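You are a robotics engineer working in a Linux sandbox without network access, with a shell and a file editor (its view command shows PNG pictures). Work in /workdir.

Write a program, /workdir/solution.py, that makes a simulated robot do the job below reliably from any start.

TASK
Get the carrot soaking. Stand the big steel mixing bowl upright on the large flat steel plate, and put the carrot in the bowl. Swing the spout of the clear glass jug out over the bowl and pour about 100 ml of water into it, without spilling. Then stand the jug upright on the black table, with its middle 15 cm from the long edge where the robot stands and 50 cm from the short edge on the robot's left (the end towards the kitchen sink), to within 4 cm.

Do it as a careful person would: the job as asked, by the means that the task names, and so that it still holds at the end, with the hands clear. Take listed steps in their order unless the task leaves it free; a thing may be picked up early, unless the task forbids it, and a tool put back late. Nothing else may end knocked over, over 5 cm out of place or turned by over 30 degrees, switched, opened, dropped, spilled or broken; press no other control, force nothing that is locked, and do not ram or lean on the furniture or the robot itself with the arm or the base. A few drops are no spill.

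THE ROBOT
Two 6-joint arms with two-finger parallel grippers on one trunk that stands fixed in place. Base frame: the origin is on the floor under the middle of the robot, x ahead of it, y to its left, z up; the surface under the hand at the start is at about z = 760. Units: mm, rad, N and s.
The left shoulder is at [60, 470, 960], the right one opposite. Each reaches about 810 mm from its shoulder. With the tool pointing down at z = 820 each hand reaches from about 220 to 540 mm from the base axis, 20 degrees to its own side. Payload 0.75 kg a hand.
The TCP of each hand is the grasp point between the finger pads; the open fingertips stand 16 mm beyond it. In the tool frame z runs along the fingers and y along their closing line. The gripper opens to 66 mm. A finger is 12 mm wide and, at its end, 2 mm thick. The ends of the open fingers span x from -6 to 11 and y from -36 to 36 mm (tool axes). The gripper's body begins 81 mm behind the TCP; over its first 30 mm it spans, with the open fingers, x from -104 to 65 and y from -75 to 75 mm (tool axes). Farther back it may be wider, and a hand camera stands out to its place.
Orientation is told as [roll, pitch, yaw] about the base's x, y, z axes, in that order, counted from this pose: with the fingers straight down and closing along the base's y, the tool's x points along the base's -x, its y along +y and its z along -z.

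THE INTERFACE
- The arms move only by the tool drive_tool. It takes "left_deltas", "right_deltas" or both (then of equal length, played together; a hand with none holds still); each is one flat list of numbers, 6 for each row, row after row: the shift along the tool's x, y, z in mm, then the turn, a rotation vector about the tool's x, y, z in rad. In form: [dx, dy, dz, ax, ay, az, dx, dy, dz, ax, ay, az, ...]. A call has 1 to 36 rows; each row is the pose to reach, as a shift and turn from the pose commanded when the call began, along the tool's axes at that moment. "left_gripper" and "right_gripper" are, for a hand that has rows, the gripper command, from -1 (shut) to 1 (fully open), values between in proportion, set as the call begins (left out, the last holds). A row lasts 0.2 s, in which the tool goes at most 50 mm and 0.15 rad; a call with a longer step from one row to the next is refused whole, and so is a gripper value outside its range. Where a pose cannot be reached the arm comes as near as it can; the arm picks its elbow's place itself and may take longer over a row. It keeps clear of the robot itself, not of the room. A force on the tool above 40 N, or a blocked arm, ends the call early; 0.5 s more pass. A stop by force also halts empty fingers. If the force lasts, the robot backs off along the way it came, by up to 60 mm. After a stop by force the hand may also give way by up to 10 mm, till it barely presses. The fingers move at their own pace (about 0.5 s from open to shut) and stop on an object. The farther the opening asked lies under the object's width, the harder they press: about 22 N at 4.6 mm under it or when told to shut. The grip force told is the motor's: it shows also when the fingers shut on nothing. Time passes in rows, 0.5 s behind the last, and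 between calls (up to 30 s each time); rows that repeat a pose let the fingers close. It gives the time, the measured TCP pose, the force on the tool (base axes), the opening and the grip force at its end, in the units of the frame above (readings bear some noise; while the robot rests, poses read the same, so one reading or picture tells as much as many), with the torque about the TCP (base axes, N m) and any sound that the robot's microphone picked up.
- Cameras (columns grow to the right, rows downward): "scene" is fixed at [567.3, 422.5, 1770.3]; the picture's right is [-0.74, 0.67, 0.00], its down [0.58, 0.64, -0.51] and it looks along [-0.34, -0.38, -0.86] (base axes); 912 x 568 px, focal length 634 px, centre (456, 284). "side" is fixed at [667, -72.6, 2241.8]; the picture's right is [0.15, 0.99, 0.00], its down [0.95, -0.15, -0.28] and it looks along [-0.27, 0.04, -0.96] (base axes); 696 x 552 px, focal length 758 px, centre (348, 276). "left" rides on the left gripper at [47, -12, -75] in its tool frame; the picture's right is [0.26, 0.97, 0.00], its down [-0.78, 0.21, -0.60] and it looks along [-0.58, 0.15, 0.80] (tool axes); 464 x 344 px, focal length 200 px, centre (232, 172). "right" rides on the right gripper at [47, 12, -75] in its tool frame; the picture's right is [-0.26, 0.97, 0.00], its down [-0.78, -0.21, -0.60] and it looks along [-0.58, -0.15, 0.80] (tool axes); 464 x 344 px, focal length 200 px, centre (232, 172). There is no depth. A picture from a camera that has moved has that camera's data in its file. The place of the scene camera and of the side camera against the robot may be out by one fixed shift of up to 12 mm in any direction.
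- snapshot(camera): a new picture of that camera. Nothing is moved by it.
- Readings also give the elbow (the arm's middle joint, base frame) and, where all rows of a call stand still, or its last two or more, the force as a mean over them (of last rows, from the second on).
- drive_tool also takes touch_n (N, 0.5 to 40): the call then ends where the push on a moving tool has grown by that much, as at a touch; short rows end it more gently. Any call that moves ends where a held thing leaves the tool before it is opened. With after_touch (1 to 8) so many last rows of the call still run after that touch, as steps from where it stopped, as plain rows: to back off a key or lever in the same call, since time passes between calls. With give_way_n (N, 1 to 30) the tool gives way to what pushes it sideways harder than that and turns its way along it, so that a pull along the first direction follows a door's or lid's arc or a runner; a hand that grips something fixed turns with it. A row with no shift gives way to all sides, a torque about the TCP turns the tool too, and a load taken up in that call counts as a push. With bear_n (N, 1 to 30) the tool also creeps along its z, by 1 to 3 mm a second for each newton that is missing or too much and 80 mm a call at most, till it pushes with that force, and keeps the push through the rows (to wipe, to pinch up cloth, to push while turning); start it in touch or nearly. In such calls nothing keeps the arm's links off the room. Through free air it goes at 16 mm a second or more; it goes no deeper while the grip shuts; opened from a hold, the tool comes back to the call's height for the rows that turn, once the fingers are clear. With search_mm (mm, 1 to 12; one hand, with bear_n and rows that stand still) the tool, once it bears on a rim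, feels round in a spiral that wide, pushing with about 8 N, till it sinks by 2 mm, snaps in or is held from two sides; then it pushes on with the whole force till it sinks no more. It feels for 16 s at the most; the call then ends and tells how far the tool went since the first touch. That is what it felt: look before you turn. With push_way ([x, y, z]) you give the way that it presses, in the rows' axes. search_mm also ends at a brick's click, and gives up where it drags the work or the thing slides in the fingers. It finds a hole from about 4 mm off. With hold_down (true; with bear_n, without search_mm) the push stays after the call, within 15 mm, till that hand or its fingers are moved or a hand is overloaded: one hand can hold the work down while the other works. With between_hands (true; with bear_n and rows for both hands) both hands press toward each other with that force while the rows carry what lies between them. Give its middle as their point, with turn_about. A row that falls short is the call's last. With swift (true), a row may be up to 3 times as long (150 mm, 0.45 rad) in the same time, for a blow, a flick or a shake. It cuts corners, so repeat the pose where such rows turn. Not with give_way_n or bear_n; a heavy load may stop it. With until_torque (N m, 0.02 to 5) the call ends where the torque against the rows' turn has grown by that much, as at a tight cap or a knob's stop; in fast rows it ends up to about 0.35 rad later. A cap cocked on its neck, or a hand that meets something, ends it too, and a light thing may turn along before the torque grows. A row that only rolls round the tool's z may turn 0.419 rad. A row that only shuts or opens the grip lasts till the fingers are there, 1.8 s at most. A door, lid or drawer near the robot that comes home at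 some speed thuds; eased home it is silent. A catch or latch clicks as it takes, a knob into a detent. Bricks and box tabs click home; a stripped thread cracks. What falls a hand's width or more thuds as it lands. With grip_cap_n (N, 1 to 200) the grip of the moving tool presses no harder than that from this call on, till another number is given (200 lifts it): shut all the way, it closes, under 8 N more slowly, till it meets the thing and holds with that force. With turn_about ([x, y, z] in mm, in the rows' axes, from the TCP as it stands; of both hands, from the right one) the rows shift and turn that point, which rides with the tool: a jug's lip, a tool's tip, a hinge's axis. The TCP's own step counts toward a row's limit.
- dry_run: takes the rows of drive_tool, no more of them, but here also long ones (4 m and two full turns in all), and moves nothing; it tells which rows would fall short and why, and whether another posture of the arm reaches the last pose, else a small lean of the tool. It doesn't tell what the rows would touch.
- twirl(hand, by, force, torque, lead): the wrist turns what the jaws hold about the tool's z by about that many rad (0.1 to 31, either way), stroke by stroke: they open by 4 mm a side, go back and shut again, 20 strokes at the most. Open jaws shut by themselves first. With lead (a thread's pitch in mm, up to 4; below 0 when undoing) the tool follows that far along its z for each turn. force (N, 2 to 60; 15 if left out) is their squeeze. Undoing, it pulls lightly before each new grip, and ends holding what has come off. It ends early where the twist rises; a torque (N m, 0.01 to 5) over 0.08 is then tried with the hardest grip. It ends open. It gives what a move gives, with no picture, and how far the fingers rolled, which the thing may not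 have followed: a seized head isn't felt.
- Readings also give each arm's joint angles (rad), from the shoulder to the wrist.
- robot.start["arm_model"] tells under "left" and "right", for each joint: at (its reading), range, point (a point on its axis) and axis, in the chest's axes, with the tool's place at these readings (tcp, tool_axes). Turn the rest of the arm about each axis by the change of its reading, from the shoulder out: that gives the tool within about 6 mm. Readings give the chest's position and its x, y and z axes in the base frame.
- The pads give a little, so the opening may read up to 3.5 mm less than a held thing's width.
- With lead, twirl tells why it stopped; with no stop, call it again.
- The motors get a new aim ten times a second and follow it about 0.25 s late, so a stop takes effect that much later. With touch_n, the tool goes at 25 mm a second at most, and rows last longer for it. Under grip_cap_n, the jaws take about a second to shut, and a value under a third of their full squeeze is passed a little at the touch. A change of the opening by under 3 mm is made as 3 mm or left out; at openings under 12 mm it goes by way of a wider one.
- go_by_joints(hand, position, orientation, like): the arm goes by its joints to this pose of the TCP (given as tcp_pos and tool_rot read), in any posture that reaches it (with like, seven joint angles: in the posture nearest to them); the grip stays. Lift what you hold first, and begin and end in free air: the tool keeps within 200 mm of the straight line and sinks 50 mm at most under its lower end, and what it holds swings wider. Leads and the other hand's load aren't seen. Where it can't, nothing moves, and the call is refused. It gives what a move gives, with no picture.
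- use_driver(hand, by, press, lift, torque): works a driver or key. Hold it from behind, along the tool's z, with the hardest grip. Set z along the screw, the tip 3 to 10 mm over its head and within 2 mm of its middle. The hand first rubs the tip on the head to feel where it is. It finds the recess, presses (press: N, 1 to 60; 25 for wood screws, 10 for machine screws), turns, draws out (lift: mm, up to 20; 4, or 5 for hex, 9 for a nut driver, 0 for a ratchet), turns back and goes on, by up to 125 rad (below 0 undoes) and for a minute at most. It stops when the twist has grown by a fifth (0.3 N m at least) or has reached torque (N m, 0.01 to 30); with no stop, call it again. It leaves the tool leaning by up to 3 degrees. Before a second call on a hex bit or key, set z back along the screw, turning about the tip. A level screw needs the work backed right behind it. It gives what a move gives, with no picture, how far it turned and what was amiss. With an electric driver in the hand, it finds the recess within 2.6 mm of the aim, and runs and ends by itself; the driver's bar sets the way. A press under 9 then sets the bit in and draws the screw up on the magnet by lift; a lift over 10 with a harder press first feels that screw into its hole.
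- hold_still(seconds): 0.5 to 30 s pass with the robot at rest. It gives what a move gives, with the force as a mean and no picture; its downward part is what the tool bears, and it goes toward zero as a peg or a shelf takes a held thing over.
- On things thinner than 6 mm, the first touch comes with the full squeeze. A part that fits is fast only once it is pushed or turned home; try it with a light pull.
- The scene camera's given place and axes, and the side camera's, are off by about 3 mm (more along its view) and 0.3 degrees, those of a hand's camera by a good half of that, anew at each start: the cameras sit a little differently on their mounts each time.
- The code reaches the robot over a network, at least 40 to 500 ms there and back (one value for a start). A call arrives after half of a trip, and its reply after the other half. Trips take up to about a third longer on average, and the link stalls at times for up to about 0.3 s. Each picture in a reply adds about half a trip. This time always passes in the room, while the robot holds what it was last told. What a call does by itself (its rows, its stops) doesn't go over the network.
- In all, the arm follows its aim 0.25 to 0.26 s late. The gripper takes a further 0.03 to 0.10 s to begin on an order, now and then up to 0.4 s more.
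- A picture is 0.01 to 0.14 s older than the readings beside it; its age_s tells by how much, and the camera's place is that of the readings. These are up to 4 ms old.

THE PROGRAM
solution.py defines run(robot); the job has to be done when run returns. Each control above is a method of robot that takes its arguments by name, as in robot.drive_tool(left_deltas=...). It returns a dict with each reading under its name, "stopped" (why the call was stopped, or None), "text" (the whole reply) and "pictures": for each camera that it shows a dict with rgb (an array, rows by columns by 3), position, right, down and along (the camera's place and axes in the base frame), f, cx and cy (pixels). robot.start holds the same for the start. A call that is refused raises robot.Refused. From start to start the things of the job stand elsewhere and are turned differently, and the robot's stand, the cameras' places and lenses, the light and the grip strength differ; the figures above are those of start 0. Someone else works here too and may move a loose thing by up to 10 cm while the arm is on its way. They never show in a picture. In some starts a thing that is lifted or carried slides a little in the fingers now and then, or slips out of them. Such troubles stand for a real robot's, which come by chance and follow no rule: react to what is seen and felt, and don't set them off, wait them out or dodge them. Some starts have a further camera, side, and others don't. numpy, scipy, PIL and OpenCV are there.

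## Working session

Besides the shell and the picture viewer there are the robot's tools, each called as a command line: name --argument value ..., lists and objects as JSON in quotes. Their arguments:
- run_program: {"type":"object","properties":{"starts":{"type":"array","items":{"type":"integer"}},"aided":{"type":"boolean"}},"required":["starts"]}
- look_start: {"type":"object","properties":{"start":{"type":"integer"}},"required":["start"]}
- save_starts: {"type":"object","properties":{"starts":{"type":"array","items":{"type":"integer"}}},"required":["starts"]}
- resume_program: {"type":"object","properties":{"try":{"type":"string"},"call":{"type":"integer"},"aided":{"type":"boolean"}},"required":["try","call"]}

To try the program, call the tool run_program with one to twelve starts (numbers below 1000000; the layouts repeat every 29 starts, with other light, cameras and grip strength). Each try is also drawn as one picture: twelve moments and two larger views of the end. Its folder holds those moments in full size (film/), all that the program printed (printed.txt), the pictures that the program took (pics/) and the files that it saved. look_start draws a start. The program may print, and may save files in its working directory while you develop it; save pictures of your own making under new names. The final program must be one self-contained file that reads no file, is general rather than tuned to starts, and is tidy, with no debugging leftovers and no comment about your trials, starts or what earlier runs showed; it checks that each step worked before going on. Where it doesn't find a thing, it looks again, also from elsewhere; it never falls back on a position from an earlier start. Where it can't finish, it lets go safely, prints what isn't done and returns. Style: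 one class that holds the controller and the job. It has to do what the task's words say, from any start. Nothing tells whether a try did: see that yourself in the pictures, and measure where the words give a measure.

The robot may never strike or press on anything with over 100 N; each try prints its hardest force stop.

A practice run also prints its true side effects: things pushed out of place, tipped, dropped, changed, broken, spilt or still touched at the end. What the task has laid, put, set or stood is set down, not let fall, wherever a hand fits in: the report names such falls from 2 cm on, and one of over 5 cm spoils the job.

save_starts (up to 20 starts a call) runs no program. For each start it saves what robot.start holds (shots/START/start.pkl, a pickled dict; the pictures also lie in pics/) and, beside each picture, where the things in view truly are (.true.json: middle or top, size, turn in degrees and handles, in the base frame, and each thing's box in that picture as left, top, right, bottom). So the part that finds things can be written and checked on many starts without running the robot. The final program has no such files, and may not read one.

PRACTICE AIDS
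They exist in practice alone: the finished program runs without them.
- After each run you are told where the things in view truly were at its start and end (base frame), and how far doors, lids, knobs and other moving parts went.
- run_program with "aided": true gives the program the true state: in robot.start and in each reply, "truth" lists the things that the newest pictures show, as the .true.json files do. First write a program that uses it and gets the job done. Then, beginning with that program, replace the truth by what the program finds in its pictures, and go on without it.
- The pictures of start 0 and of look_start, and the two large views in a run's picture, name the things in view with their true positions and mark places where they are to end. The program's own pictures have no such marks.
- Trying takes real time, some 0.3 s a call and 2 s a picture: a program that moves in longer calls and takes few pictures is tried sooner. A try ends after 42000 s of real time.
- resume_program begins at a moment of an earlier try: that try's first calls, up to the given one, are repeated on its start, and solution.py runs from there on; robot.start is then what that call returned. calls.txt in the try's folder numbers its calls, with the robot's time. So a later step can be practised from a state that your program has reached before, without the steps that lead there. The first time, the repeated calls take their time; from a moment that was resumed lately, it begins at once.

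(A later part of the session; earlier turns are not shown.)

View /workdir/v/m.png

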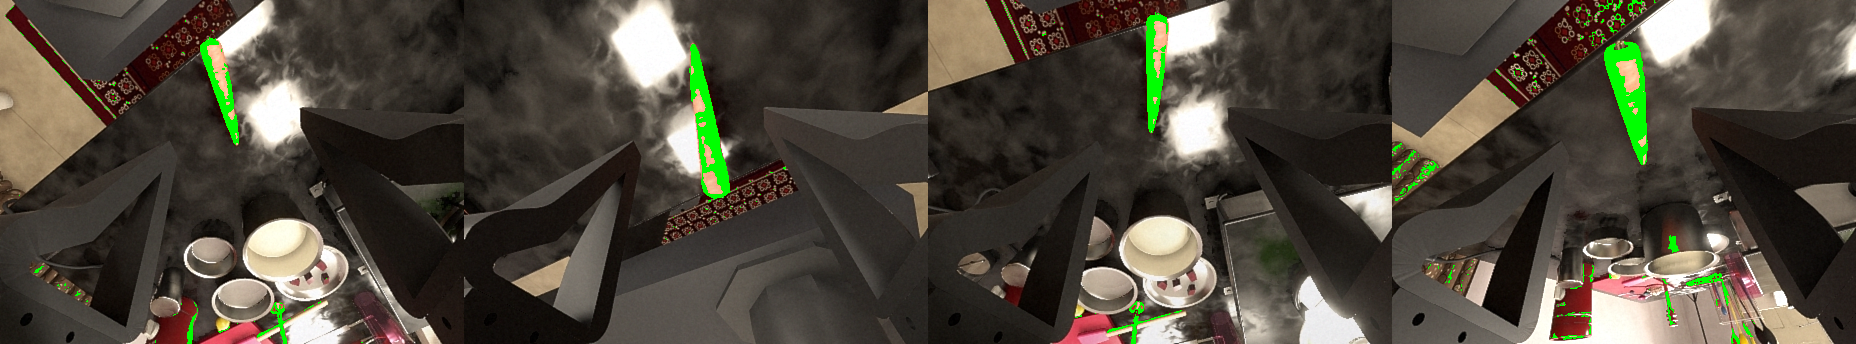

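```bash
cd /workdir && ls && wc -l src/*.py && cat src/1_head.py src/2_things.py src/3_vision.py
```

```text
__pycache__
a1.py
a10.py
a11.py
a12.py
a13.py
a14.py
a15.py
a16.py
a17.py
a18.py
a19.py
a2.py
a20.py
a21.py
a3.py
a4.py
a5.py
a6.py
a7.py
a8.py
a9.py
build.sh
core.py
core_v1.py
dbg.py
dv.py
ed.py
fit.py
kin.py
lay.py
lib.py
mont.py
pick.py
pics
pour.py
prep.py
runs
sh.py
shots
showlog.py
solution.py
src
src_bak1
src_bak2
start0
t1.py
t10.py
t11.py
t12.py
t13.py
t14.py
t2.py
t3.py
t4.py
t5.py
t6.py
t7.py
t8.py
t9.py
tbl.py
v
vis.py
   67 src/1_head.py
   52 src/2_things.py
  281 src/3_vision.py
  102 src/4_arm.py
  253 src/5_ctl.py
  417 src/6_job.py
 1172 total
"""Get the carrot soaking: bowl on the plate, carrot in the bowl, 100 ml of water, jug to its place.

Lengths are in mm and angles in rad. The arms' readings are a few degrees off, so each thing is
measured with a hand camera right before the hand acts on it, and the result is looked at afterwards.
"""
from types import SimpleNamespace as Record

import cv2
import numpy as np
from scipy.interpolate import CubicSpline
from scipy.ndimage import gaussian_filter1d, map_coordinates
from scipy.spatial.transform import Rotation

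# ---------------------------------------------------------------- geometry

X, Y, Z = np.eye(3)
FLAT = np.array([1.0, 1.0, 0.0])
DOWN = np.diag([-1.0, 1.0, -1.0])
DEG = np.pi / 180


def unit(v):
    return np.asarray(v, float) / np.linalg.norm(v)


def heading(angle):
    return np.array([np.cos(angle), np.sin(angle), 0.0])


def bearing(v):
    return np.arctan2(v[1], v[0])


def apart(a, b):
    """Distance between two points as seen from above."""
    return float(np.hypot(a[0] - b[0], a[1] - b[1]))


def at_height(point, z):
    return np.array([point[0], point[1], z], float)


def turn(vector):
    return Rotation.from_rotvec(vector).as_matrix()


def turn_vector(matrix):
    return Rotation.from_matrix(matrix).as_rotvec()


def angle_between(a, b):
    return float(np.arccos(np.clip(unit(a) @ unit(b), -1, 1)))


def frame(z, x):
    """Axes (as columns) with z as given and x as near as can be to the given one."""
    z = unit(z)
    x = unit(x - z * (x @ z))
    return np.column_stack([x, np.cross(z, x), z])


def circle(radius, z=0.0, count=72):
    """Points of a level circle and the tangents there."""
    a = np.arange(count) * 2 * np.pi / count
    return np.c_[radius * np.cos(a), radius * np.sin(a), np.full(count, z)], np.c_[-np.sin(a), np.cos(a), 0 * a]


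# ---------------------------------------------------------------- the things

TABLE = 760.0
TABLE_AREA = (np.array([190.0, -720.0]), np.array([560.0, 640.0]))
GOAL_FROM_NEAR, GOAL_FROM_LEFT = 150.0, 500.0
STOVE = 300.0                # how far its front stands behind the near edge
WANTED_ML = 100.0


def outline(rings, height, tube=0.0, mouth=None):
    """The edges of a round thing: each ring's outer one, and its inner one too if the rings are tubes."""
    points, tangents = (np.vstack(part) for part in zip(*(circle(*ring) for ring in rings)))
    if tube:
        points, tangents = np.vstack([points, points]), np.vstack([tangents, -tangents])
    return Record(points=points, tangents=tangents, height=height, tube=tube, mouth=mouth)


# A thing's place is the middle of what shows best: a steel rim, or the two white rings on the jug's neck.
PLATE = outline([(124.6, 0.0, 72), (113.4, -14.5, 48)], TABLE + 22, mouth=116.0)
BOWL = outline([(130.2, 0.0, 120), (57.3, -118.0, 48)], TABLE + 121, mouth=117.0)
JUG = outline([(47.7, -5.4, 48), (47.7, 5.4, 48)], TABLE + 192, tube=2.2)
PLATE_THICKNESS = 4.0

# The bowl's inside as (height over its floor, radius).
BOWL_DEPTH = 118.0
BOWL_INSIDE = np.array([(0, 57.3), (10, 72), (25, 86), (50, 102), (80, 114), (118, 121)])
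POOL_RADII = np.arange(45.0, 90.0, 0.5)
POOL_ML = np.array([(54, 20), (58, 35), (62, 65), (66, 100), (70, 145), (76, 215), (90, 420)])

# The jug's wall as (height over the rings, radius), its handle as (distance from the axis, height).
JUG_WALL = np.array([(-192, 50), (-162, 58), (-122, 62), (-77, 56), (-52, 50), (-24, 45), (28, 50), (34, 60)])
JUG_HULL = np.vstack([circle(np.interp(z, *JUG_WALL.T), z, 24)[0] for z in np.linspace(-192, 34, 24)])
JUG_HANDLE = CubicSpline(np.arange(6), [(58, 6), (70, 7), (89, -2), (103, -20), (109, -42), (107, -67)])(
    np.linspace(0, 4, 24))
JUG_LIP = np.array([58.0, 0.0, 34.0])
JUG_MIDDLE = 16.0            # from its axis towards the handle
JUG_GRIP = 31 * DEG          # how far round from the handle its neck is pinched
JUG_CARRIED = TABLE + 352    # the rings' height when the foot clears the bowl
SWUNG_OUT = 62 * DEG         # the tilt from which on the lip is over the bowl

# The carrot as (distance from where it is gripped towards its thick end, radius).
CARROT_LENGTH = 167.0
CARROT_GRIP = 62.0
CARROT_BODY = np.array([(58, 16), (30, 16), (0, 14), (-50, 9), (-102, 3)])

# What the left hand's fingers cover in its camera's picture, open and shut; the right hand mirrors it.
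OPEN_FINGERS = [[(0, 124), (170, 107), (171, 136), (72, 305), (20, 344), (0, 344)],
                [(288, 136), (304, 137), (410, 203), (464, 220), (464, 344), (328, 344), (316, 300)]]
SHUT_FINGERS = [[(0, 344), (60, 240), (62, 180), (100, 148), (160, 146), (226, 120), (245, 122), (270, 158),
                 (330, 190), (400, 195), (428, 235), (424, 290), (464, 344)]]


# ---------------------------------------------------------------- pictures

# How far a fit may shift and tilt: for a fresh camera, for a levelled one, and for a thing in the fingers.
LOOSE = (40.0, 40.0, 10.0, 4 * DEG, 4 * DEG)
LEVELLED = (40.0, 40.0, 3.0, 0.7 * DEG, 0.7 * DEG)
HELD = (1.5, 1.5, 1.5, 5 * DEG, 5 * DEG)


def prepare(picture, fingers=()):
    """A picture with its camera's data, a grey copy and the pixels that no finger covers."""
    rgb = picture["rgb"].astype(np.float32)
    free = np.zeros(rgb.shape[:2], np.uint8)
    free[3:-3, 3:-3] = 1
    for outline in fingers:
        cv2.fillPoly(free, [np.int32(outline)], 0)
    axes = np.array([picture[k] for k in ("right", "down", "along")], float)
    return Record(rgb=rgb, grey=cv2.GaussianBlur(rgb.mean(2), (0, 0), 0.6), free=free, axes=axes,
                  eye=np.array(picture["position"], float), f=picture["f"],
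                  centre=np.array([picture["cx"], picture["cy"]]) - 0.5)


def project(view, points):
    """Pixels and depths of points."""
    local = (points - view.eye) @ view.axes.T
    depth = np.maximum(local[..., 2], 1.0)
    return view.centre + view.f * local[..., :2] / depth[..., None], depth


def cast(view, pixels, z):
    """Where the rays through pixels meet the level plane at height z."""
    xy = (np.asarray(pixels, float) - view.centre) / view.f
    rays = xy @ view.axes[:2] + view.axes[2]
    return view.eye + rays * (z - view.eye[2]) / np.minimum(rays[..., 2:], -1e-3)


def sample(image, pixels, order=1, mode="nearest"):
    return map_coordinates(image, [pixels[..., 1], pixels[..., 0]], order=order, mode=mode)


def in_sight(view, pixels):
    return sample(view.free, pixels, 0, "constant") > 0


def off_axis(view, points, middle):
    """How far from the middle of a level circle the sight lines to points pass through its plane."""
    crossing = cast(view, project(view, points)[0], middle[2])
    return np.linalg.norm(crossing - middle, axis=-1)


def hide(view, points, margin=3):
    """The view without what the hull of these points covers."""
    free = view.free.copy()
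    hull = cv2.convexHull(np.int32(np.clip(project(view, points)[0], -2000, 2000)))
    cv2.fillPoly(free, [hull], 0)
    cv2.polylines(free, [hull], True, 0, 2 * margin)
    return Record(**{**vars(view), "free": free})


def trace(view, shape, points, tangents):
    """A shape's edges in the picture: pixels, normals from bright to dark, pixels a mm, and which are in sight."""
    pixels, depth = project(view, points)
    along = project(view, points + 0.1 * tangents)[0] - pixels
    along /= np.linalg.norm(along, axis=-1, keepdims=True) + 1e-9
    normals, scale = np.stack([-along[..., 1], along[..., 0]], -1), view.f / depth
    covered = False
    if shape.tube:
        rings = np.split(pixels, 4, axis=-2)
        gap = ((np.concatenate(rings[::-1], axis=-2) - pixels) * normals).sum(-1)
        covered = (gap > 0) & (gap < 2 * shape.tube * scale + 2)
        pixels = pixels + normals * shape.tube * scale[..., None]
    return pixels, normals, scale, in_sight(view, pixels) & ~np.array(covered)


def contrast(view, pixels, normals, span=1.0):
    """How much the brightness falls across pixels."""
    inner, outer = sample(view.grey, pixels - span * normals), sample(view.grey, pixels + span * normals)
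    return (inner - outer) / (0.5 * (inner + outer) + 25)


def fit_outline(view, shape, position, rot, doubt=LOOSE, pivot=None):
    """Moves a shape's outline onto the picture by three shifts and two tilts, each held back by its doubt.

    The tilts are about the camera unless a pivot is given. Gives the pose, the covariance of its height and tilts,
    the share of the outline that is in sight and the share of that which fits.
    """
    pivot = view.eye if pivot is None else pivot
    change, stiffness = np.zeros(5), np.diag(0.5 / np.array(doubt)) ** 2
    for span in (5.0, 3.5, 2.5, 2.0, 2.0, 2.0):
        tilt = turn(rot[:, :2] @ change[3:])
        middle, axes = pivot + change[:3] + tilt @ (position - pivot), tilt @ rot
        points = middle + shape.points @ axes.T
        pixels, normals, scale, seen = trace(view, shape, points, shape.tangents @ axes.T)
        if shape.mouth:
            seen &= (shape.points[:, 2] == 0) | (off_axis(view, points, middle) < shape.mouth)
        offsets = np.linspace(-1, 1, 33) * span * np.maximum(scale, 1.0)[:, None]
        response = contrast(view, pixels[:, None] + normals[:, None] * offsets[..., None], normals[:, None])
        best = np.argmax(response * (1 - 0.3 * np.linspace(-1, 1, 33) ** 2), axis=1)
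        rows = np.arange(len(best))
        miss, strength = offsets[rows, best], np.clip(response[rows, best] / 0.25, 0, 1) * seen
        slope = (normals @ view.axes[:2] - np.outer((normals * (pixels - view.centre)).sum(1) / view.f, view.axes[2]))
        slope *= scale[:, None]
        jacobian = np.c_[slope, np.cross(points - pivot - change[:3], slope) @ rot[:, :2]]
        step, tolerance = np.zeros(5), np.maximum(0.6 * scale, 0.7)
        for softness in (8, 3, 1.5, 1):
            weight = 0.25 * strength / (1 + ((miss - jacobian @ step) / (softness * tolerance)) ** 2)
            normal = jacobian.T @ (weight[:, None] * jacobian) + stiffness
            step = np.linalg.solve(normal, jacobian.T @ (weight * miss) - stiffness @ change)
        change += step
    fits = (np.abs(miss - jacobian @ step) < 1.5 * tolerance) & (strength > 0.3)
    tilt = turn(rot[:, :2] @ change[3:])
    lever = np.eye(5)[2:]
    lever[0, 3:] = np.cross(rot[:, :2].T, position - pivot)[:, 2]
    return Record(position=pivot + change[:3] + tilt @ (position - pivot), rot=tilt @ rot,
                  spread=0.25 * lever @ np.linalg.solve(normal, lever.T), seen=in_sight(view, pixels).mean(),
                  fit=fits.sum() / max(seen.sum(), 1))


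def best_fit(fits):
    """The fit with the most to show for it, or None if that is too little."""
    fit = max(fits, key=lambda f: f.fit * f.seen / (f.seen + 0.3), default=None)
    return fit if fit and fit.fit > 0.68 and fit.seen > 0.15 else None


def edge_scores(view, shape, places, rot, span):
    """How well the shape's outline lies on edges of the picture at each of these places."""
    points, tangents, scores = shape.points[::3] @ rot.T, shape.tangents[::3] @ rot.T, []
    for part in np.array_split(places, 1 + len(places) // 4000):
        pixels, normals, _, seen = trace(view, shape, part[:, None] + points, tangents)
        response = np.tanh(contrast(view, pixels, normals, span) / 0.3)
        scores.append((response * seen).sum(1) / (seen.sum(1) + 0.4 * len(points)))
    return np.concatenate(scores)


def fits_around(view, shape, place, height, doubt):
    """Fits a shape that shows about at this place, from the tilts of the camera that suit it best."""
    steps = np.linspace(-1, 1, 5)
    pixels = project(view, place)[0] + np.stack(np.meshgrid(steps, steps), -1).reshape(-1, 2) * 3.5
    rays, guesses = cast(view, pixels, height) - view.eye, []
    for a, b in np.stack(np.meshgrid(steps, steps), -1).reshape(-1, 2) * 1.5 * doubt[3]:
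        rot = turn([a, b, 0.0])
        drops = height - view.eye[2] + np.array([-1.0, 0.0, 1.0]) * doubt[2]
        places = view.eye + (rays / (rays @ rot[:, 2:]) * drops[:, None, None]).reshape(-1, 3)
        scores = edge_scores(view, shape, places, rot, 1.3)
        guesses.append((scores.max(), places[np.argmax(scores)], rot))
    return [fit_outline(view, shape, *guess[1:], doubt) for guess in sorted(guesses, key=lambda g: -g[0])[:4]]


def search_outline(view, shape, near=None, within=0.0, doubt=LOOSE):
    """Looks for an upright thing all over the table, or around a place. Gives the best fit or None."""
    low, high = (TABLE_AREA if near is None else (near[:2] - within, near[:2] + within))
    height = shape.height if near is None else near[2]
    pitch = np.clip(2.2 * (view.eye[2] - height) / view.f, 2.5, 6.0)
    grid = np.stack(np.meshgrid(np.arange(low[0], high[0], pitch), np.arange(low[1], high[1], pitch),
                                height + doubt[2] * np.array([-2.0, 0.0, 2.0])), -1).reshape(-1, 3)
    if near is None:
        grid = grid[np.all(np.abs(project(view, grid)[0] - view.centre) < view.centre + 50, axis=1)]
    if not len(grid):
        return None
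    scores, fits = edge_scores(view, shape, grid, np.eye(3), 1.8), []
    for _ in range(4):
        place = grid[np.argmax(scores)]
        scores[np.linalg.norm(grid - place, axis=1) < 15] = -1
        fits += fits_around(view, shape, place, height, doubt)
    return best_fit([f for f in fits if abs(f.position[2] - height) < 60 and f.rot[2, 2] > np.cos(12 * DEG)])


def search_held(view, shape, position, rot, tcp):
    """Looks for a thing that may have swung about the fingertips. Gives the best fit or None."""
    swings = [turn(rot @ [a * DEG, b * DEG, 0.0]) for a in range(-18, 19, 6) for b in range(-18, 19, 6)]
    return best_fit([fit_outline(view, shape, tcp + s @ (position - tcp), s @ rot, HELD, tcp) for s in swings])


def orange(view):
    """The pixels that have a carrot's colour."""
    hue, saturation, value = cv2.split(cv2.cvtColor(cv2.GaussianBlur(view.rgb, (0, 0), 0.7), cv2.COLOR_RGB2HSV))
    return np.uint8((hue > 4) & (hue < 32) & (saturation > 0.48) & (value > 95))


def find_carrot(view, z=TABLE + 14):
    """The orange patch of a carrot's build: where to grip it, the way to its thick end, and if it shows whole."""
    mask = cv2.morphologyEx(orange(view), cv2.MORPH_CLOSE, np.ones((3, 3), np.uint8)) & view.free
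    count, labels = cv2.connectedComponents(mask)
    border, found = cv2.dilate(1 - view.free, np.ones((3, 3), np.uint8)) > 0, []
    for label in range(1, count):
        rows, columns = np.nonzero(labels == label)
        if len(rows) < 60:
            continue
        points = cast(view, np.c_[columns, rows], z)
        areas = project(view, points)[1] ** 3 / (view.f ** 2 * (view.eye[2] - z))
        middle = areas @ points / areas.sum()
        way = np.linalg.eigh(np.cov(points.T, aweights=areas))[1][:, 2]
        along = (points - middle) @ way
        if along.max() > -along.min():
            way, along = -way, -along
        length = np.ptp(along)
        on_table = np.all(middle[:2] > TABLE_AREA[0]) and np.all(middle[:2] < TABLE_AREA[1])
        if on_table and 50 < length < 215 and 10 < areas.sum() / length < 38:
            whole = length > 135 and not border[rows, columns].any()
            grip = middle + way * ((along.max() + along.min() + CARROT_LENGTH) / 2 - CARROT_GRIP)
            found.append(Record(position=grip if whole else middle, way=way, whole=whole, area=areas.sum(),
                                length=length))
    return max(found, key=lambda carrot: carrot.area, default=None)


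def handle_scores(view, jug):
    """For each whole degree of bearing, how much the picture shows the jug's handle there."""
    out = np.stack([heading(a * DEG) for a in range(360)])[:, None] @ jug.rot.T
    across = np.cross(jug.rot[:, 2], out)
    line = jug.position + out * JUG_HANDLE[:, :1] + JUG_HANDLE[:, 1:] * jug.rot[:, 2]
    pixels = [project(view, line + offset * across)[0] for offset in (-10.0, -5.0, 5.0, 10.0)]
    a, b, c, d = (sample(view.grey, p) for p in pixels)
    seen = in_sight(view, pixels[0]) & in_sight(view, pixels[3])
    one, other = (np.tanh(4 * (inner - outer) / (0.5 * (inner + outer) + 25)) for inner, outer in ((b, a), (c, d)))
    band = np.minimum(one, other).clip(0) + 0.25 * (np.abs(one) + np.abs(other))
    return gaussian_filter1d((band * seen).sum(1) / (seen.sum(1) + 5), 1.5, mode="wrap")


def warm_pixels(view):
    """How much warmer than the grey table each pixel is, from 0 to 1."""
    red, _, blue = cv2.split(view.rgb)
    tint = np.log((red + 12) / (blue + 12))
    pixels = project(view, np.mgrid[290:490:5, -700:760:5, TABLE:TABLE + 1].reshape(3, -1).T)[0]
    on_table = sample(tint, pixels[in_sight(view, pixels)])
    return np.clip((tint - (np.percentile(on_table, 25) if len(on_table) else 0) - 0.06) / 0.15, 0, 1)


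def find_edge(view, middle, outward, reach, length):
    """The straight line near a place where the grey table ends and the warm floor begins, or None."""
    warmth, offsets, best = warm_pixels(view), np.arange(-reach, reach, 2.0), None
    for angle in outward + np.arange(-9, 9.1, 0.5) * DEG:
        out = heading(angle)
        grid = middle + offsets[:, None, None] * out + np.arange(-length, length, 6.0)[:, None] * np.cross(Z, out)
        pixels = project(view, grid)[0]
        warm, seen = sample(warmth, pixels), in_sight(view, pixels)
        inner = np.maximum(*(sum(np.roll(warm, k, 0) for k in band) / len(band) for band in ((1, 2), range(3, 12))))
        outer = sum(np.roll(warm, -k, 0) for k in (1, 2, 3)) / 3
        seen &= np.roll(seen, 11, 0) & np.roll(seen, -3, 0)
        scores = ((outer - inner) * seen).sum(1)[11:-3] / (seen.sum(1)[11:-3] + 15)
        if scores.max() > (best.score if best else 0.22):
            best = Record(point=middle + offsets[11 + np.argmax(scores)] * out, out=out, score=scores.max())
    return best


def near_edge(view):
    return find_edge(view, np.array([245.0, view.eye[1], TABLE]), np.pi, 130, 400)


def find_goal(view):
    """The jug's place, measured off from the table's near and left edges, or None."""
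    near = near_edge(view)
    left = near and find_edge(view, at_height([near.point[0] + 170, 890.0], TABLE), np.pi / 2, 200, 170)
    if not left or abs(near.out @ left.out) > np.sin(5 * DEG):
        return None
    offsets = [near.out @ near.point - GOAL_FROM_NEAR, left.out @ left.point - GOAL_FROM_LEFT, TABLE]
    return np.linalg.solve([near.out, left.out, Z], offsets)


def wall_tint(view, bowl):
    """How blue the bowl's inside looks on a grid of radii and bearings; NaN where something is in the way."""
    heights = np.interp(POOL_RADII, BOWL_INSIDE[:, 1], BOWL_INSIDE[:, 0])
    points = bowl.position + np.stack([circle(r, h - BOWL_DEPTH, 120)[0] for r, h in zip(POOL_RADII, heights)]) @ bowl.rot.T
    pixels = project(view, points)[0]
    red, _, blue = (sample(channel, pixels) for channel in cv2.split(cv2.GaussianBlur(view.rgb, (0, 0), 0.7)))
    carrot = cv2.dilate(orange(view), np.ones((7, 7), np.uint8))
    seen = in_sight(view, pixels) & (sample(carrot, pixels, 0) == 0) & (off_axis(view, points, bowl.position) < 117)
    return np.where(seen & (np.maximum(red, blue) < 245), np.log((blue + 10) / (red + 10)), np.nan)


def pool_volume(dry, wet):
    """The ml of water in the bowl, from where its blue tint ends on the wall; 0 until it covers the floor."""
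    change = np.ma.masked_invalid(wet - dry)
    profile = np.ma.median(change, axis=1).filled(0.0)
    falls = -gaussian_filter1d(profile, 3.0, order=1, mode="nearest") * (POOL_RADII > BOWL_INSIDE[0, 1] - 3)
    edge = int(np.argmax(falls))
    around = slice(max(edge - 6, 0), edge + 7)
    if profile[:edge].mean() - profile[edge:].mean() < 0.02 or falls[around].sum() < 0.015:
        return 0.0
    radius = np.average(POOL_RADII[around], weights=falls[around].clip(0))
    return float(np.interp(radius, *POOL_ML.T))
```

```bash
cd /workdir && cat src/4_arm.py src/5_ctl.py
```

```text
# ---------------------------------------------------------------- the arms

HANDS = ("left", "right")
SIDE = {"left": 1, "right": -1}
OTHER = {"left": "right", "right": "left"}
JOINTS = [0, 1, 3, 4, 5, 6]
WRIST = 200.0                # from the TCP back to the middle of the wrist
STRETCH = 565.0              # from shoulder to wrist; farther out, friction reads as a collision
STICTION = np.array([0.004, 0.013, 0.009, 0.004, 0.0055, 0.0045])   # how far each joint trails its command


def read_arm(start, hand):
    model, chest = start["arm_model"][hand], np.array(start["chest position"])
    axes = np.array(model["axis"])[JOINTS]
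    return Record(at=np.array(model["at"])[JOINTS], limits=np.array(model["range"])[JOINTS],
                  points=np.array(model["point"])[JOINTS] + chest, axes=axes / np.linalg.norm(axes, axis=1)[:, None],
                  shoulder=np.array(model["point"][1]) + chest, tcp=np.array(model["tcp"]) + chest,
                  rot=Rotation.from_matrix(np.array(model["tool_axes"]).T).as_matrix())


def forward(arm, joints):
    """The TCP's place and axes at these joint angles, and each joint's point and axis."""
    rot, shift, points, axes = np.eye(3), np.zeros(3), [], []
    for point, axis, angle in zip(arm.points, arm.axes, joints - arm.at):
        points.append(rot @ point + shift)
        axes.append(rot @ axis)
        step = cv2.Rodrigues(axis * angle)[0]
        shift, rot = shift + rot @ (point - step @ point), rot @ step
    return rot @ arm.tcp + shift, rot @ arm.rot, np.array(points), np.array(axes)


def inverse(arm, position, rot, joints):
    """Joint angles for a pose, starting from the given ones, and by how much they miss it."""
    for _ in range(40):
        now, axes_now, points, axes = forward(arm, joints)
        miss = np.r_[position - now, WRIST * turn_vector(rot @ axes_now.T)]
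        if np.linalg.norm(miss) < 0.1:
            break
        jacobian = np.vstack([np.cross(axes, now - points).T, WRIST * axes.T])
        step = np.linalg.solve(jacobian.T @ jacobian + 30 * np.eye(6), jacobian.T @ miss)
        joints = np.clip(joints + step / max(1.0, np.abs(step).max() / 0.4), *arm.limits.T)
    return joints, float(np.linalg.norm(miss))


def posture(arm, position, rot):
    """Joint angles for a pose with the elbow up and the wrist bent down, and by how much they miss it."""
    out = position - WRIST * rot[:, 2] - arm.shoulder
    swing = arm.axes[0, 2] * bearing(out)
    tries = [inverse(arm, position, rot, np.array([swing, 0.2, 1.5, 0.0, 1.4, roll])) for roll in (0.0, 2.1, -2.1)]
    return min(tries, key=lambda t: t[1] + 100 * (t[0][4] < 0) + 0.1 * abs(t[0][3]))


def offset_prior(arm):
    """Covariance of the joints' offsets: they turn the tool by some degrees but shift the TCP only a little."""
    tcp, _, points, axes = forward(arm, arm.at)
    to_joints = np.linalg.inv(np.vstack([np.cross(axes, tcp - points).T, axes.T]))
    return to_joints @ np.diag([4, 4, 7] + [2.5 * DEG] * 3) ** 2 @ to_joints.T + np.eye(6) * (0.2 * DEG) ** 2


def stretch(arm, position, rot):
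    return float(np.linalg.norm(position - WRIST * rot[:, 2] - arm.shoulder))


def strides(start, end, step, swing):
    """How many rows lie between two poses if a row may shift by step and turn by swing."""
    return max(np.linalg.norm(end[0] - start[0]) / step, np.linalg.norm(turn_vector(end[1] @ start[1].T)) / swing)


def between(start, end, step, swing):
    """The rows' poses on the straight way to the end."""
    (p0, r0), (p1, r1) = start, end
    rotation = turn_vector(r1 @ r0.T)
    shares = np.linspace(0, 1, 1 + max(1, int(np.ceil(strides(start, end, step, swing)))))[1:]
    return [(p0 + share * (p1 - p0), turn(share * rotation) @ r0) for share in shares]


def camera_pose(eye, target, tool_x, side):
    """The tool's pose that shows the target from there, in the part of the picture above the fingers."""
    sight = np.array([-0.25, 0.1 * side, 1.0])
    rot = frame(target - eye, tool_x) @ frame(sight, X).T
    return eye - rot @ np.array([47.0, -12.0 * side, -75.0]), rot



def pinch(middle, angle, radius, lean):
    """The tool's pose that pinches a round wall from above at this bearing, with the hand leaning outward."""
    out = heading(angle)
    return middle + radius * out, frame(-np.cos(lean) * Z - np.sin(lean) * out, np.cross(out, Z))


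def backed(pose, distance):
    return pose[0] - distance * pose[1][:, 2], pose[1]


def shifted(pose, shift):
    return pose[0] + shift, pose[1]


def upright(rot):
    return frame(Z, rot[:, 0])


# ---------------------------------------------------------------- the controller and the job

class Trouble(Exception):
    """A step could not be done."""


class CarrotSoak:
    def __init__(self, robot):
        self.robot = robot
        self.state = robot.start
        self.read_arms = {hand: read_arm(robot.start, hand) for hand in HANDS}
        self.arms = {hand: read_arm(robot.start, hand) for hand in HANDS}
        self.doubt = {hand: offset_prior(self.arms[hand]) for hand in HANDS}
        self.lead = {hand: np.zeros(6) for hand in HANDS}
        self.held = {}
        self.bowl = {}
        self.plate = self.stove_line = self.carrot = self.jug = self.goal = self.dry = None

    # ------------------------------------------------------------ moving

    def read_pose(self, hand):
        rot = Rotation.from_euler("xyz", self.state[f"{hand}_tool_rot"]).as_matrix() @ DOWN
        return np.array(self.state[f"{hand}_tcp_pos"], float), rot

    def joints(self, hand):
        read = np.array(self.state[f"{hand}_joint angles"])[JOINTS]
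        return inverse(self.read_arms[hand], *self.read_pose(hand), read)[0]

    def pose(self, hand):
        """Where the tool is, with the joints' offsets that the pictures have shown so far."""
        return forward(self.arms[hand], self.joints(hand))[:2]

    def opening(self, hand):
        return self.state[f"{hand}_gripper_width"]

    def follow(self, hand, path):
        """Drives through closely spaced poses, leading each joint by its stiction. False if the arm was stopped."""
        arm = self.arms[hand]
        for first in range(0, len(path), 34):
            joints, lead, rows = self.joints(hand), self.lead[hand], []
            origin, axes = forward(self.read_arms[hand], joints + lead)[:2]
            for position, rot in path[first:first + 34]:
                ahead, miss = inverse(arm, position, rot, joints)
                if miss > 25:
                    raise Trouble(f"the {hand} hand can't reach {np.round(position)}")
                lead = np.clip(lead + np.clip(4 * (ahead - joints), -STICTION, STICTION), -STICTION, STICTION)
                joints = ahead
                position, rot = forward(self.read_arms[hand], joints + lead)[:2]
                rows += [*(axes.T @ (position - origin)), *turn_vector(axes.T @ rot)]
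            self.state = self.robot.drive_tool(**{f"{hand}_deltas": [float(v) for v in rows]})
            self.lead[hand] = lead
            if self.state["stopped"]:
                self.lead[hand] = np.zeros(6)
            if hand in self.held and self.opening(hand) < 1.5:
                raise Trouble(f"the {self.held.pop(hand).name} has slipped out of the fingers")
            if self.state["stopped"]:
                return False
        return True

    def move(self, hand, *poses, step=25.0, swing=0.1):
        """Goes through the poses on straight lines; after a stop it goes on more slowly, but not against a thing."""
        poses = list(poses)
        for _ in range(3):
            path, ends, last = [], [], self.pose(hand)
            for pose in poses:
                path += between(last, pose, step, swing)
                ends.append(len(path))
                last = pose
            start = self.pose(hand)
            if self.follow(hand, path):
                return
            done = np.argmin([strides(self.pose(hand), pose, step, swing) for pose in path])
            poses = [pose for pose, end in zip(poses, ends) if end > done]
            if strides(start, self.pose(hand), 8.0, 0.03) < 1:
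                break
            step, swing = 0.6 * step, 0.6 * swing
        raise Trouble(f"the {hand} hand is held up: {self.state['stopped']}")

    def settle(self, hand, pose, step=10.0):
        """Goes to a pose, and makes up for what the soft joints leave."""
        for _ in range(3):
            self.move(hand, pose, step=step, swing=0.04)
            if strides(self.pose(hand), pose, 2.5, 1 * DEG) < 1:
                return

    def travel(self, hand, position, rot, step=35.0, swing=0.12):
        """Goes through free air by the joints, so that the wrist turns the way it can, and never sags."""
        arm = self.arms[hand]
        goal = posture(arm, position, rot)[0]
        for _ in range(3):
            joints, height, count = self.joints(hand), self.pose(hand)[0][2], 12
            for _ in range(2):
                path = []
                for share in np.linspace(0, 1, count + 1):
                    p, r = forward(arm, joints + share * (goal - joints))[:2]
                    path.append((at_height(p, max(p[2], height + share * (position[2] - height))), r))
                pace = max(strides(a, b, step, swing) for a, b in zip(path, path[1:]))
                count = max(1, int(np.ceil(count * pace)))
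            if self.follow(hand, path[1:]):
                return
            step, swing = 0.6 * step, 0.6 * swing
        raise Trouble(f"the {hand} arm is held up on its way")

    def grip(self, hand, opening, rows=5):
        """Sets the fingers' opening in mm; 0 squeezes."""
        self.state = self.robot.drive_tool(**{f"{hand}_deltas": [0.0] * 6 * rows,
                                              f"{hand}_gripper": float(np.clip(opening / 33 - 1, -1, 1))})
        if self.state["stopped"]:
            self.lead[hand] = np.zeros(6)

    def wait(self, seconds):
        self.state = self.robot.hold_still(seconds=seconds)

    # ------------------------------------------------------------ looking

    def look(self, hand):
        picture = dict(self.robot.snapshot(camera=hand)["pictures"][hand])
        (read, read_rot), (true, true_rot) = self.read_pose(hand), self.pose(hand)
        fix = true_rot @ read_rot.T
        picture["position"] = true + fix @ (np.array(picture["position"]) - read)
        for axis in ("right", "down", "along"):
            picture[axis] = fix @ picture[axis]
        fingers = OPEN_FINGERS if self.opening(hand) > 55 else SHUT_FINGERS
        return prepare(picture, [[(u if hand == "left" else 463 - u, v) for u, v in finger] for finger in fingers])

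    def learn(self, hand, view, point, rows, error, noise):
        """Corrects the joints' offsets, and the view, by how far a point's height and the axes are seen to be out.

        rows picks from the point's height and the turns about x, y and z. Gives the correction as a function.
        """
        arm, joints = self.arms[hand], self.joints(hand)
        before, before_rot, points, axes = forward(arm, joints)
        effect = np.vstack([np.cross(axes, point - points)[:, 2], axes.T])[rows]
        spread = effect @ self.doubt[hand] @ effect.T + noise
        if error @ np.linalg.solve(spread, error) < 25:
            gain = self.doubt[hand] @ effect.T @ np.linalg.inv(spread)
            self.doubt[hand] = self.doubt[hand] - gain @ effect @ self.doubt[hand]
            arm.at = arm.at - gain @ error
        after, after_rot = forward(arm, joints)[:2]
        fix = after_rot @ before_rot.T
        view.eye, view.axes = after + fix @ (view.eye - before), view.axes @ fix.T
        return lambda position, rot: (after + fix @ (position - before), fix @ rot)

    def level(self, hand, view, fit, height):
        """Learns from a thing that stands upright at a known height."""
        if fit.fit > 0.8 and fit.seen > 0.4:
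            error = np.r_[height - fit.position[2], np.cross(fit.rot[:, 2], Z)[:2]]
            noise = 4 * fit.spread + np.diag([3, 0.6 * DEG, 0.6 * DEG]) ** 2
            fit.position, fit.rot = self.learn(hand, view, fit.position, [0, 1, 2], error, noise)(fit.position, fit.rot)

    def square(self, hand, view, fit=None):
        """Learns from the table's near edge, which the robot faces squarely."""
        edge = near_edge(view)
        if edge and edge.score > 0.3:
            correct = self.learn(hand, view, edge.point, [3], np.array([-bearing(-edge.out)]), (1.2 * DEG) ** 2)
            if fit:
                fit.position, fit.rot = correct(fit.position, fit.rot)

    def hover(self, hand, spot, height, tool_x=-X):
        """Brings the camera over a spot, or as near to that as the arm reaches with ease."""
        arm = self.arms[hand]
        home = unit((arm.shoulder - spot) * FLAT)
        for back in range(0, 400, 10):
            eye = at_height(spot + back * home, max(height - 0.3 * back, 1120.0))
            pose = camera_pose(eye, spot, tool_x, SIDE[hand])
            if stretch(arm, *pose) < STRETCH - 15 and posture(arm, *pose)[1] < 20:
                return self.travel(hand, *pose)
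        raise Trouble(f"the {hand} camera can't get over {np.round(spot)}")

    def watch(self, hand, spot):
        """Looks at the bowl's place from the robot's side, leaving the room above it to the other hand."""
        arm, spot = self.arms[hand], at_height(spot, TABLE + 60)
        away = 255 if hand == "left" else 215
        for angle in np.arange(165, 120, -5) * DEG * SIDE[hand]:
            pose = camera_pose(spot + away * heading(angle) + 290 * Z, spot, -heading(angle), SIDE[hand])
            if stretch(arm, *pose) < STRETCH and posture(arm, *pose)[1] < 1:
                break
        if strides(self.pose(hand), pose, 25.0, 0.1) > 1:
            self.travel(hand, *pose)
        return self.look(hand)

    def park(self, hand):
        position, rot = self.pose(hand)
        if position[2] < 1010:
            self.move(hand, backed((position, rot), min(60, 1010 - position[2])))
            self.travel(hand, at_height(self.pose(hand)[0] + 40 * unit(self.arms[hand].shoulder - position), 1040), rot)
        self.travel(hand, np.array([300.0, 480.0 * SIDE[hand], 1130.0]), DOWN)

    def spots(self, hand, guess):
        """Where to look for a thing: where it was last seen, then along the table within this hand's reach."""
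        sweep = [np.array([350.0, y * SIDE[hand], TABLE]) for y in (120, 330, -80, 520)]
        return sweep if guess is None else [guess] + sorted(sweep, key=lambda spot: apart(spot, guess))

    def standing_height(self, shape, position):
        on_plate = shape is BOWL and self.plate is not None and apart(position, self.plate) < 80
        return shape.height + PLATE_THICKNESS * on_plate

    def locate(self, hand, shape, name, guess, height):
        """Finds a standing thing and measures it from above."""
        for spot in self.spots(hand, guess):
            for _ in range(3):
                self.hover(hand, at_height(spot, shape.height), height)
                view = self.look(hand)
                fit = search_outline(view, shape)
                if fit is None:
                    break
                if fit.seen > 0.55 and apart(fit.position, spot) < 70:
                    self.level(hand, view, fit, self.standing_height(shape, fit.position))
                    self.square(hand, view, fit)
                    return view, fit
                spot = fit.position
        raise Trouble(f"I don't find the {name}")

    # ------------------------------------------------------------ holding

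    def take(self, hand, name, pose, thing, widths):
        """Shuts the fingers at a pose and notes how the thing sits in them."""
        self.settle(hand, pose)
        self.grip(hand, 0, 7)
        if not widths[0] < self.opening(hand) < widths[1]:
            raise Trouble(f"the fingers have missed the {name}")
        self.held[hand] = Record(name=name, home=(thing.position, upright(thing.rot)))
        self.note_held(hand, thing, pose)

    def note_held(self, hand, thing, pose=None):
        position, rot = pose or self.pose(hand)
        self.held[hand].position, self.held[hand].rot = rot.T @ (thing.position - position), rot.T @ thing.rot

    def held_pose(self, hand):
        position, rot = self.pose(hand)
        return position + rot @ self.held[hand].position, rot @ self.held[hand].rot

    def holding(self, hand, position, rot):
        """The tool's pose that has the held thing at this pose."""
        tool = rot @ self.held[hand].rot.T
        return position - tool @ self.held[hand].position, tool

    def check_held(self, hand, shape):
        """Measures how the held thing sits now. False if the picture doesn't tell."""
        fit = search_held(self.look(hand), shape, *self.held_pose(hand), self.pose(hand)[0])
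        if fit:
            self.note_held(hand, fit)
        return bool(fit)

    def set_down(self, hand, position, rot, opening):
        """Lowers the held thing until it stands, opens the fingers and draws them out."""
        self.settle(hand, self.holding(hand, position + 12 * Z, rot))
        for _ in range(2):
            self.move(hand, self.holding(hand, position - 3 * Z, rot), step=4.0, swing=0.02)
        del self.held[hand]
        self.grip(hand, opening)
        self.move(hand, backed(self.pose(hand), 75), step=12.0)
```

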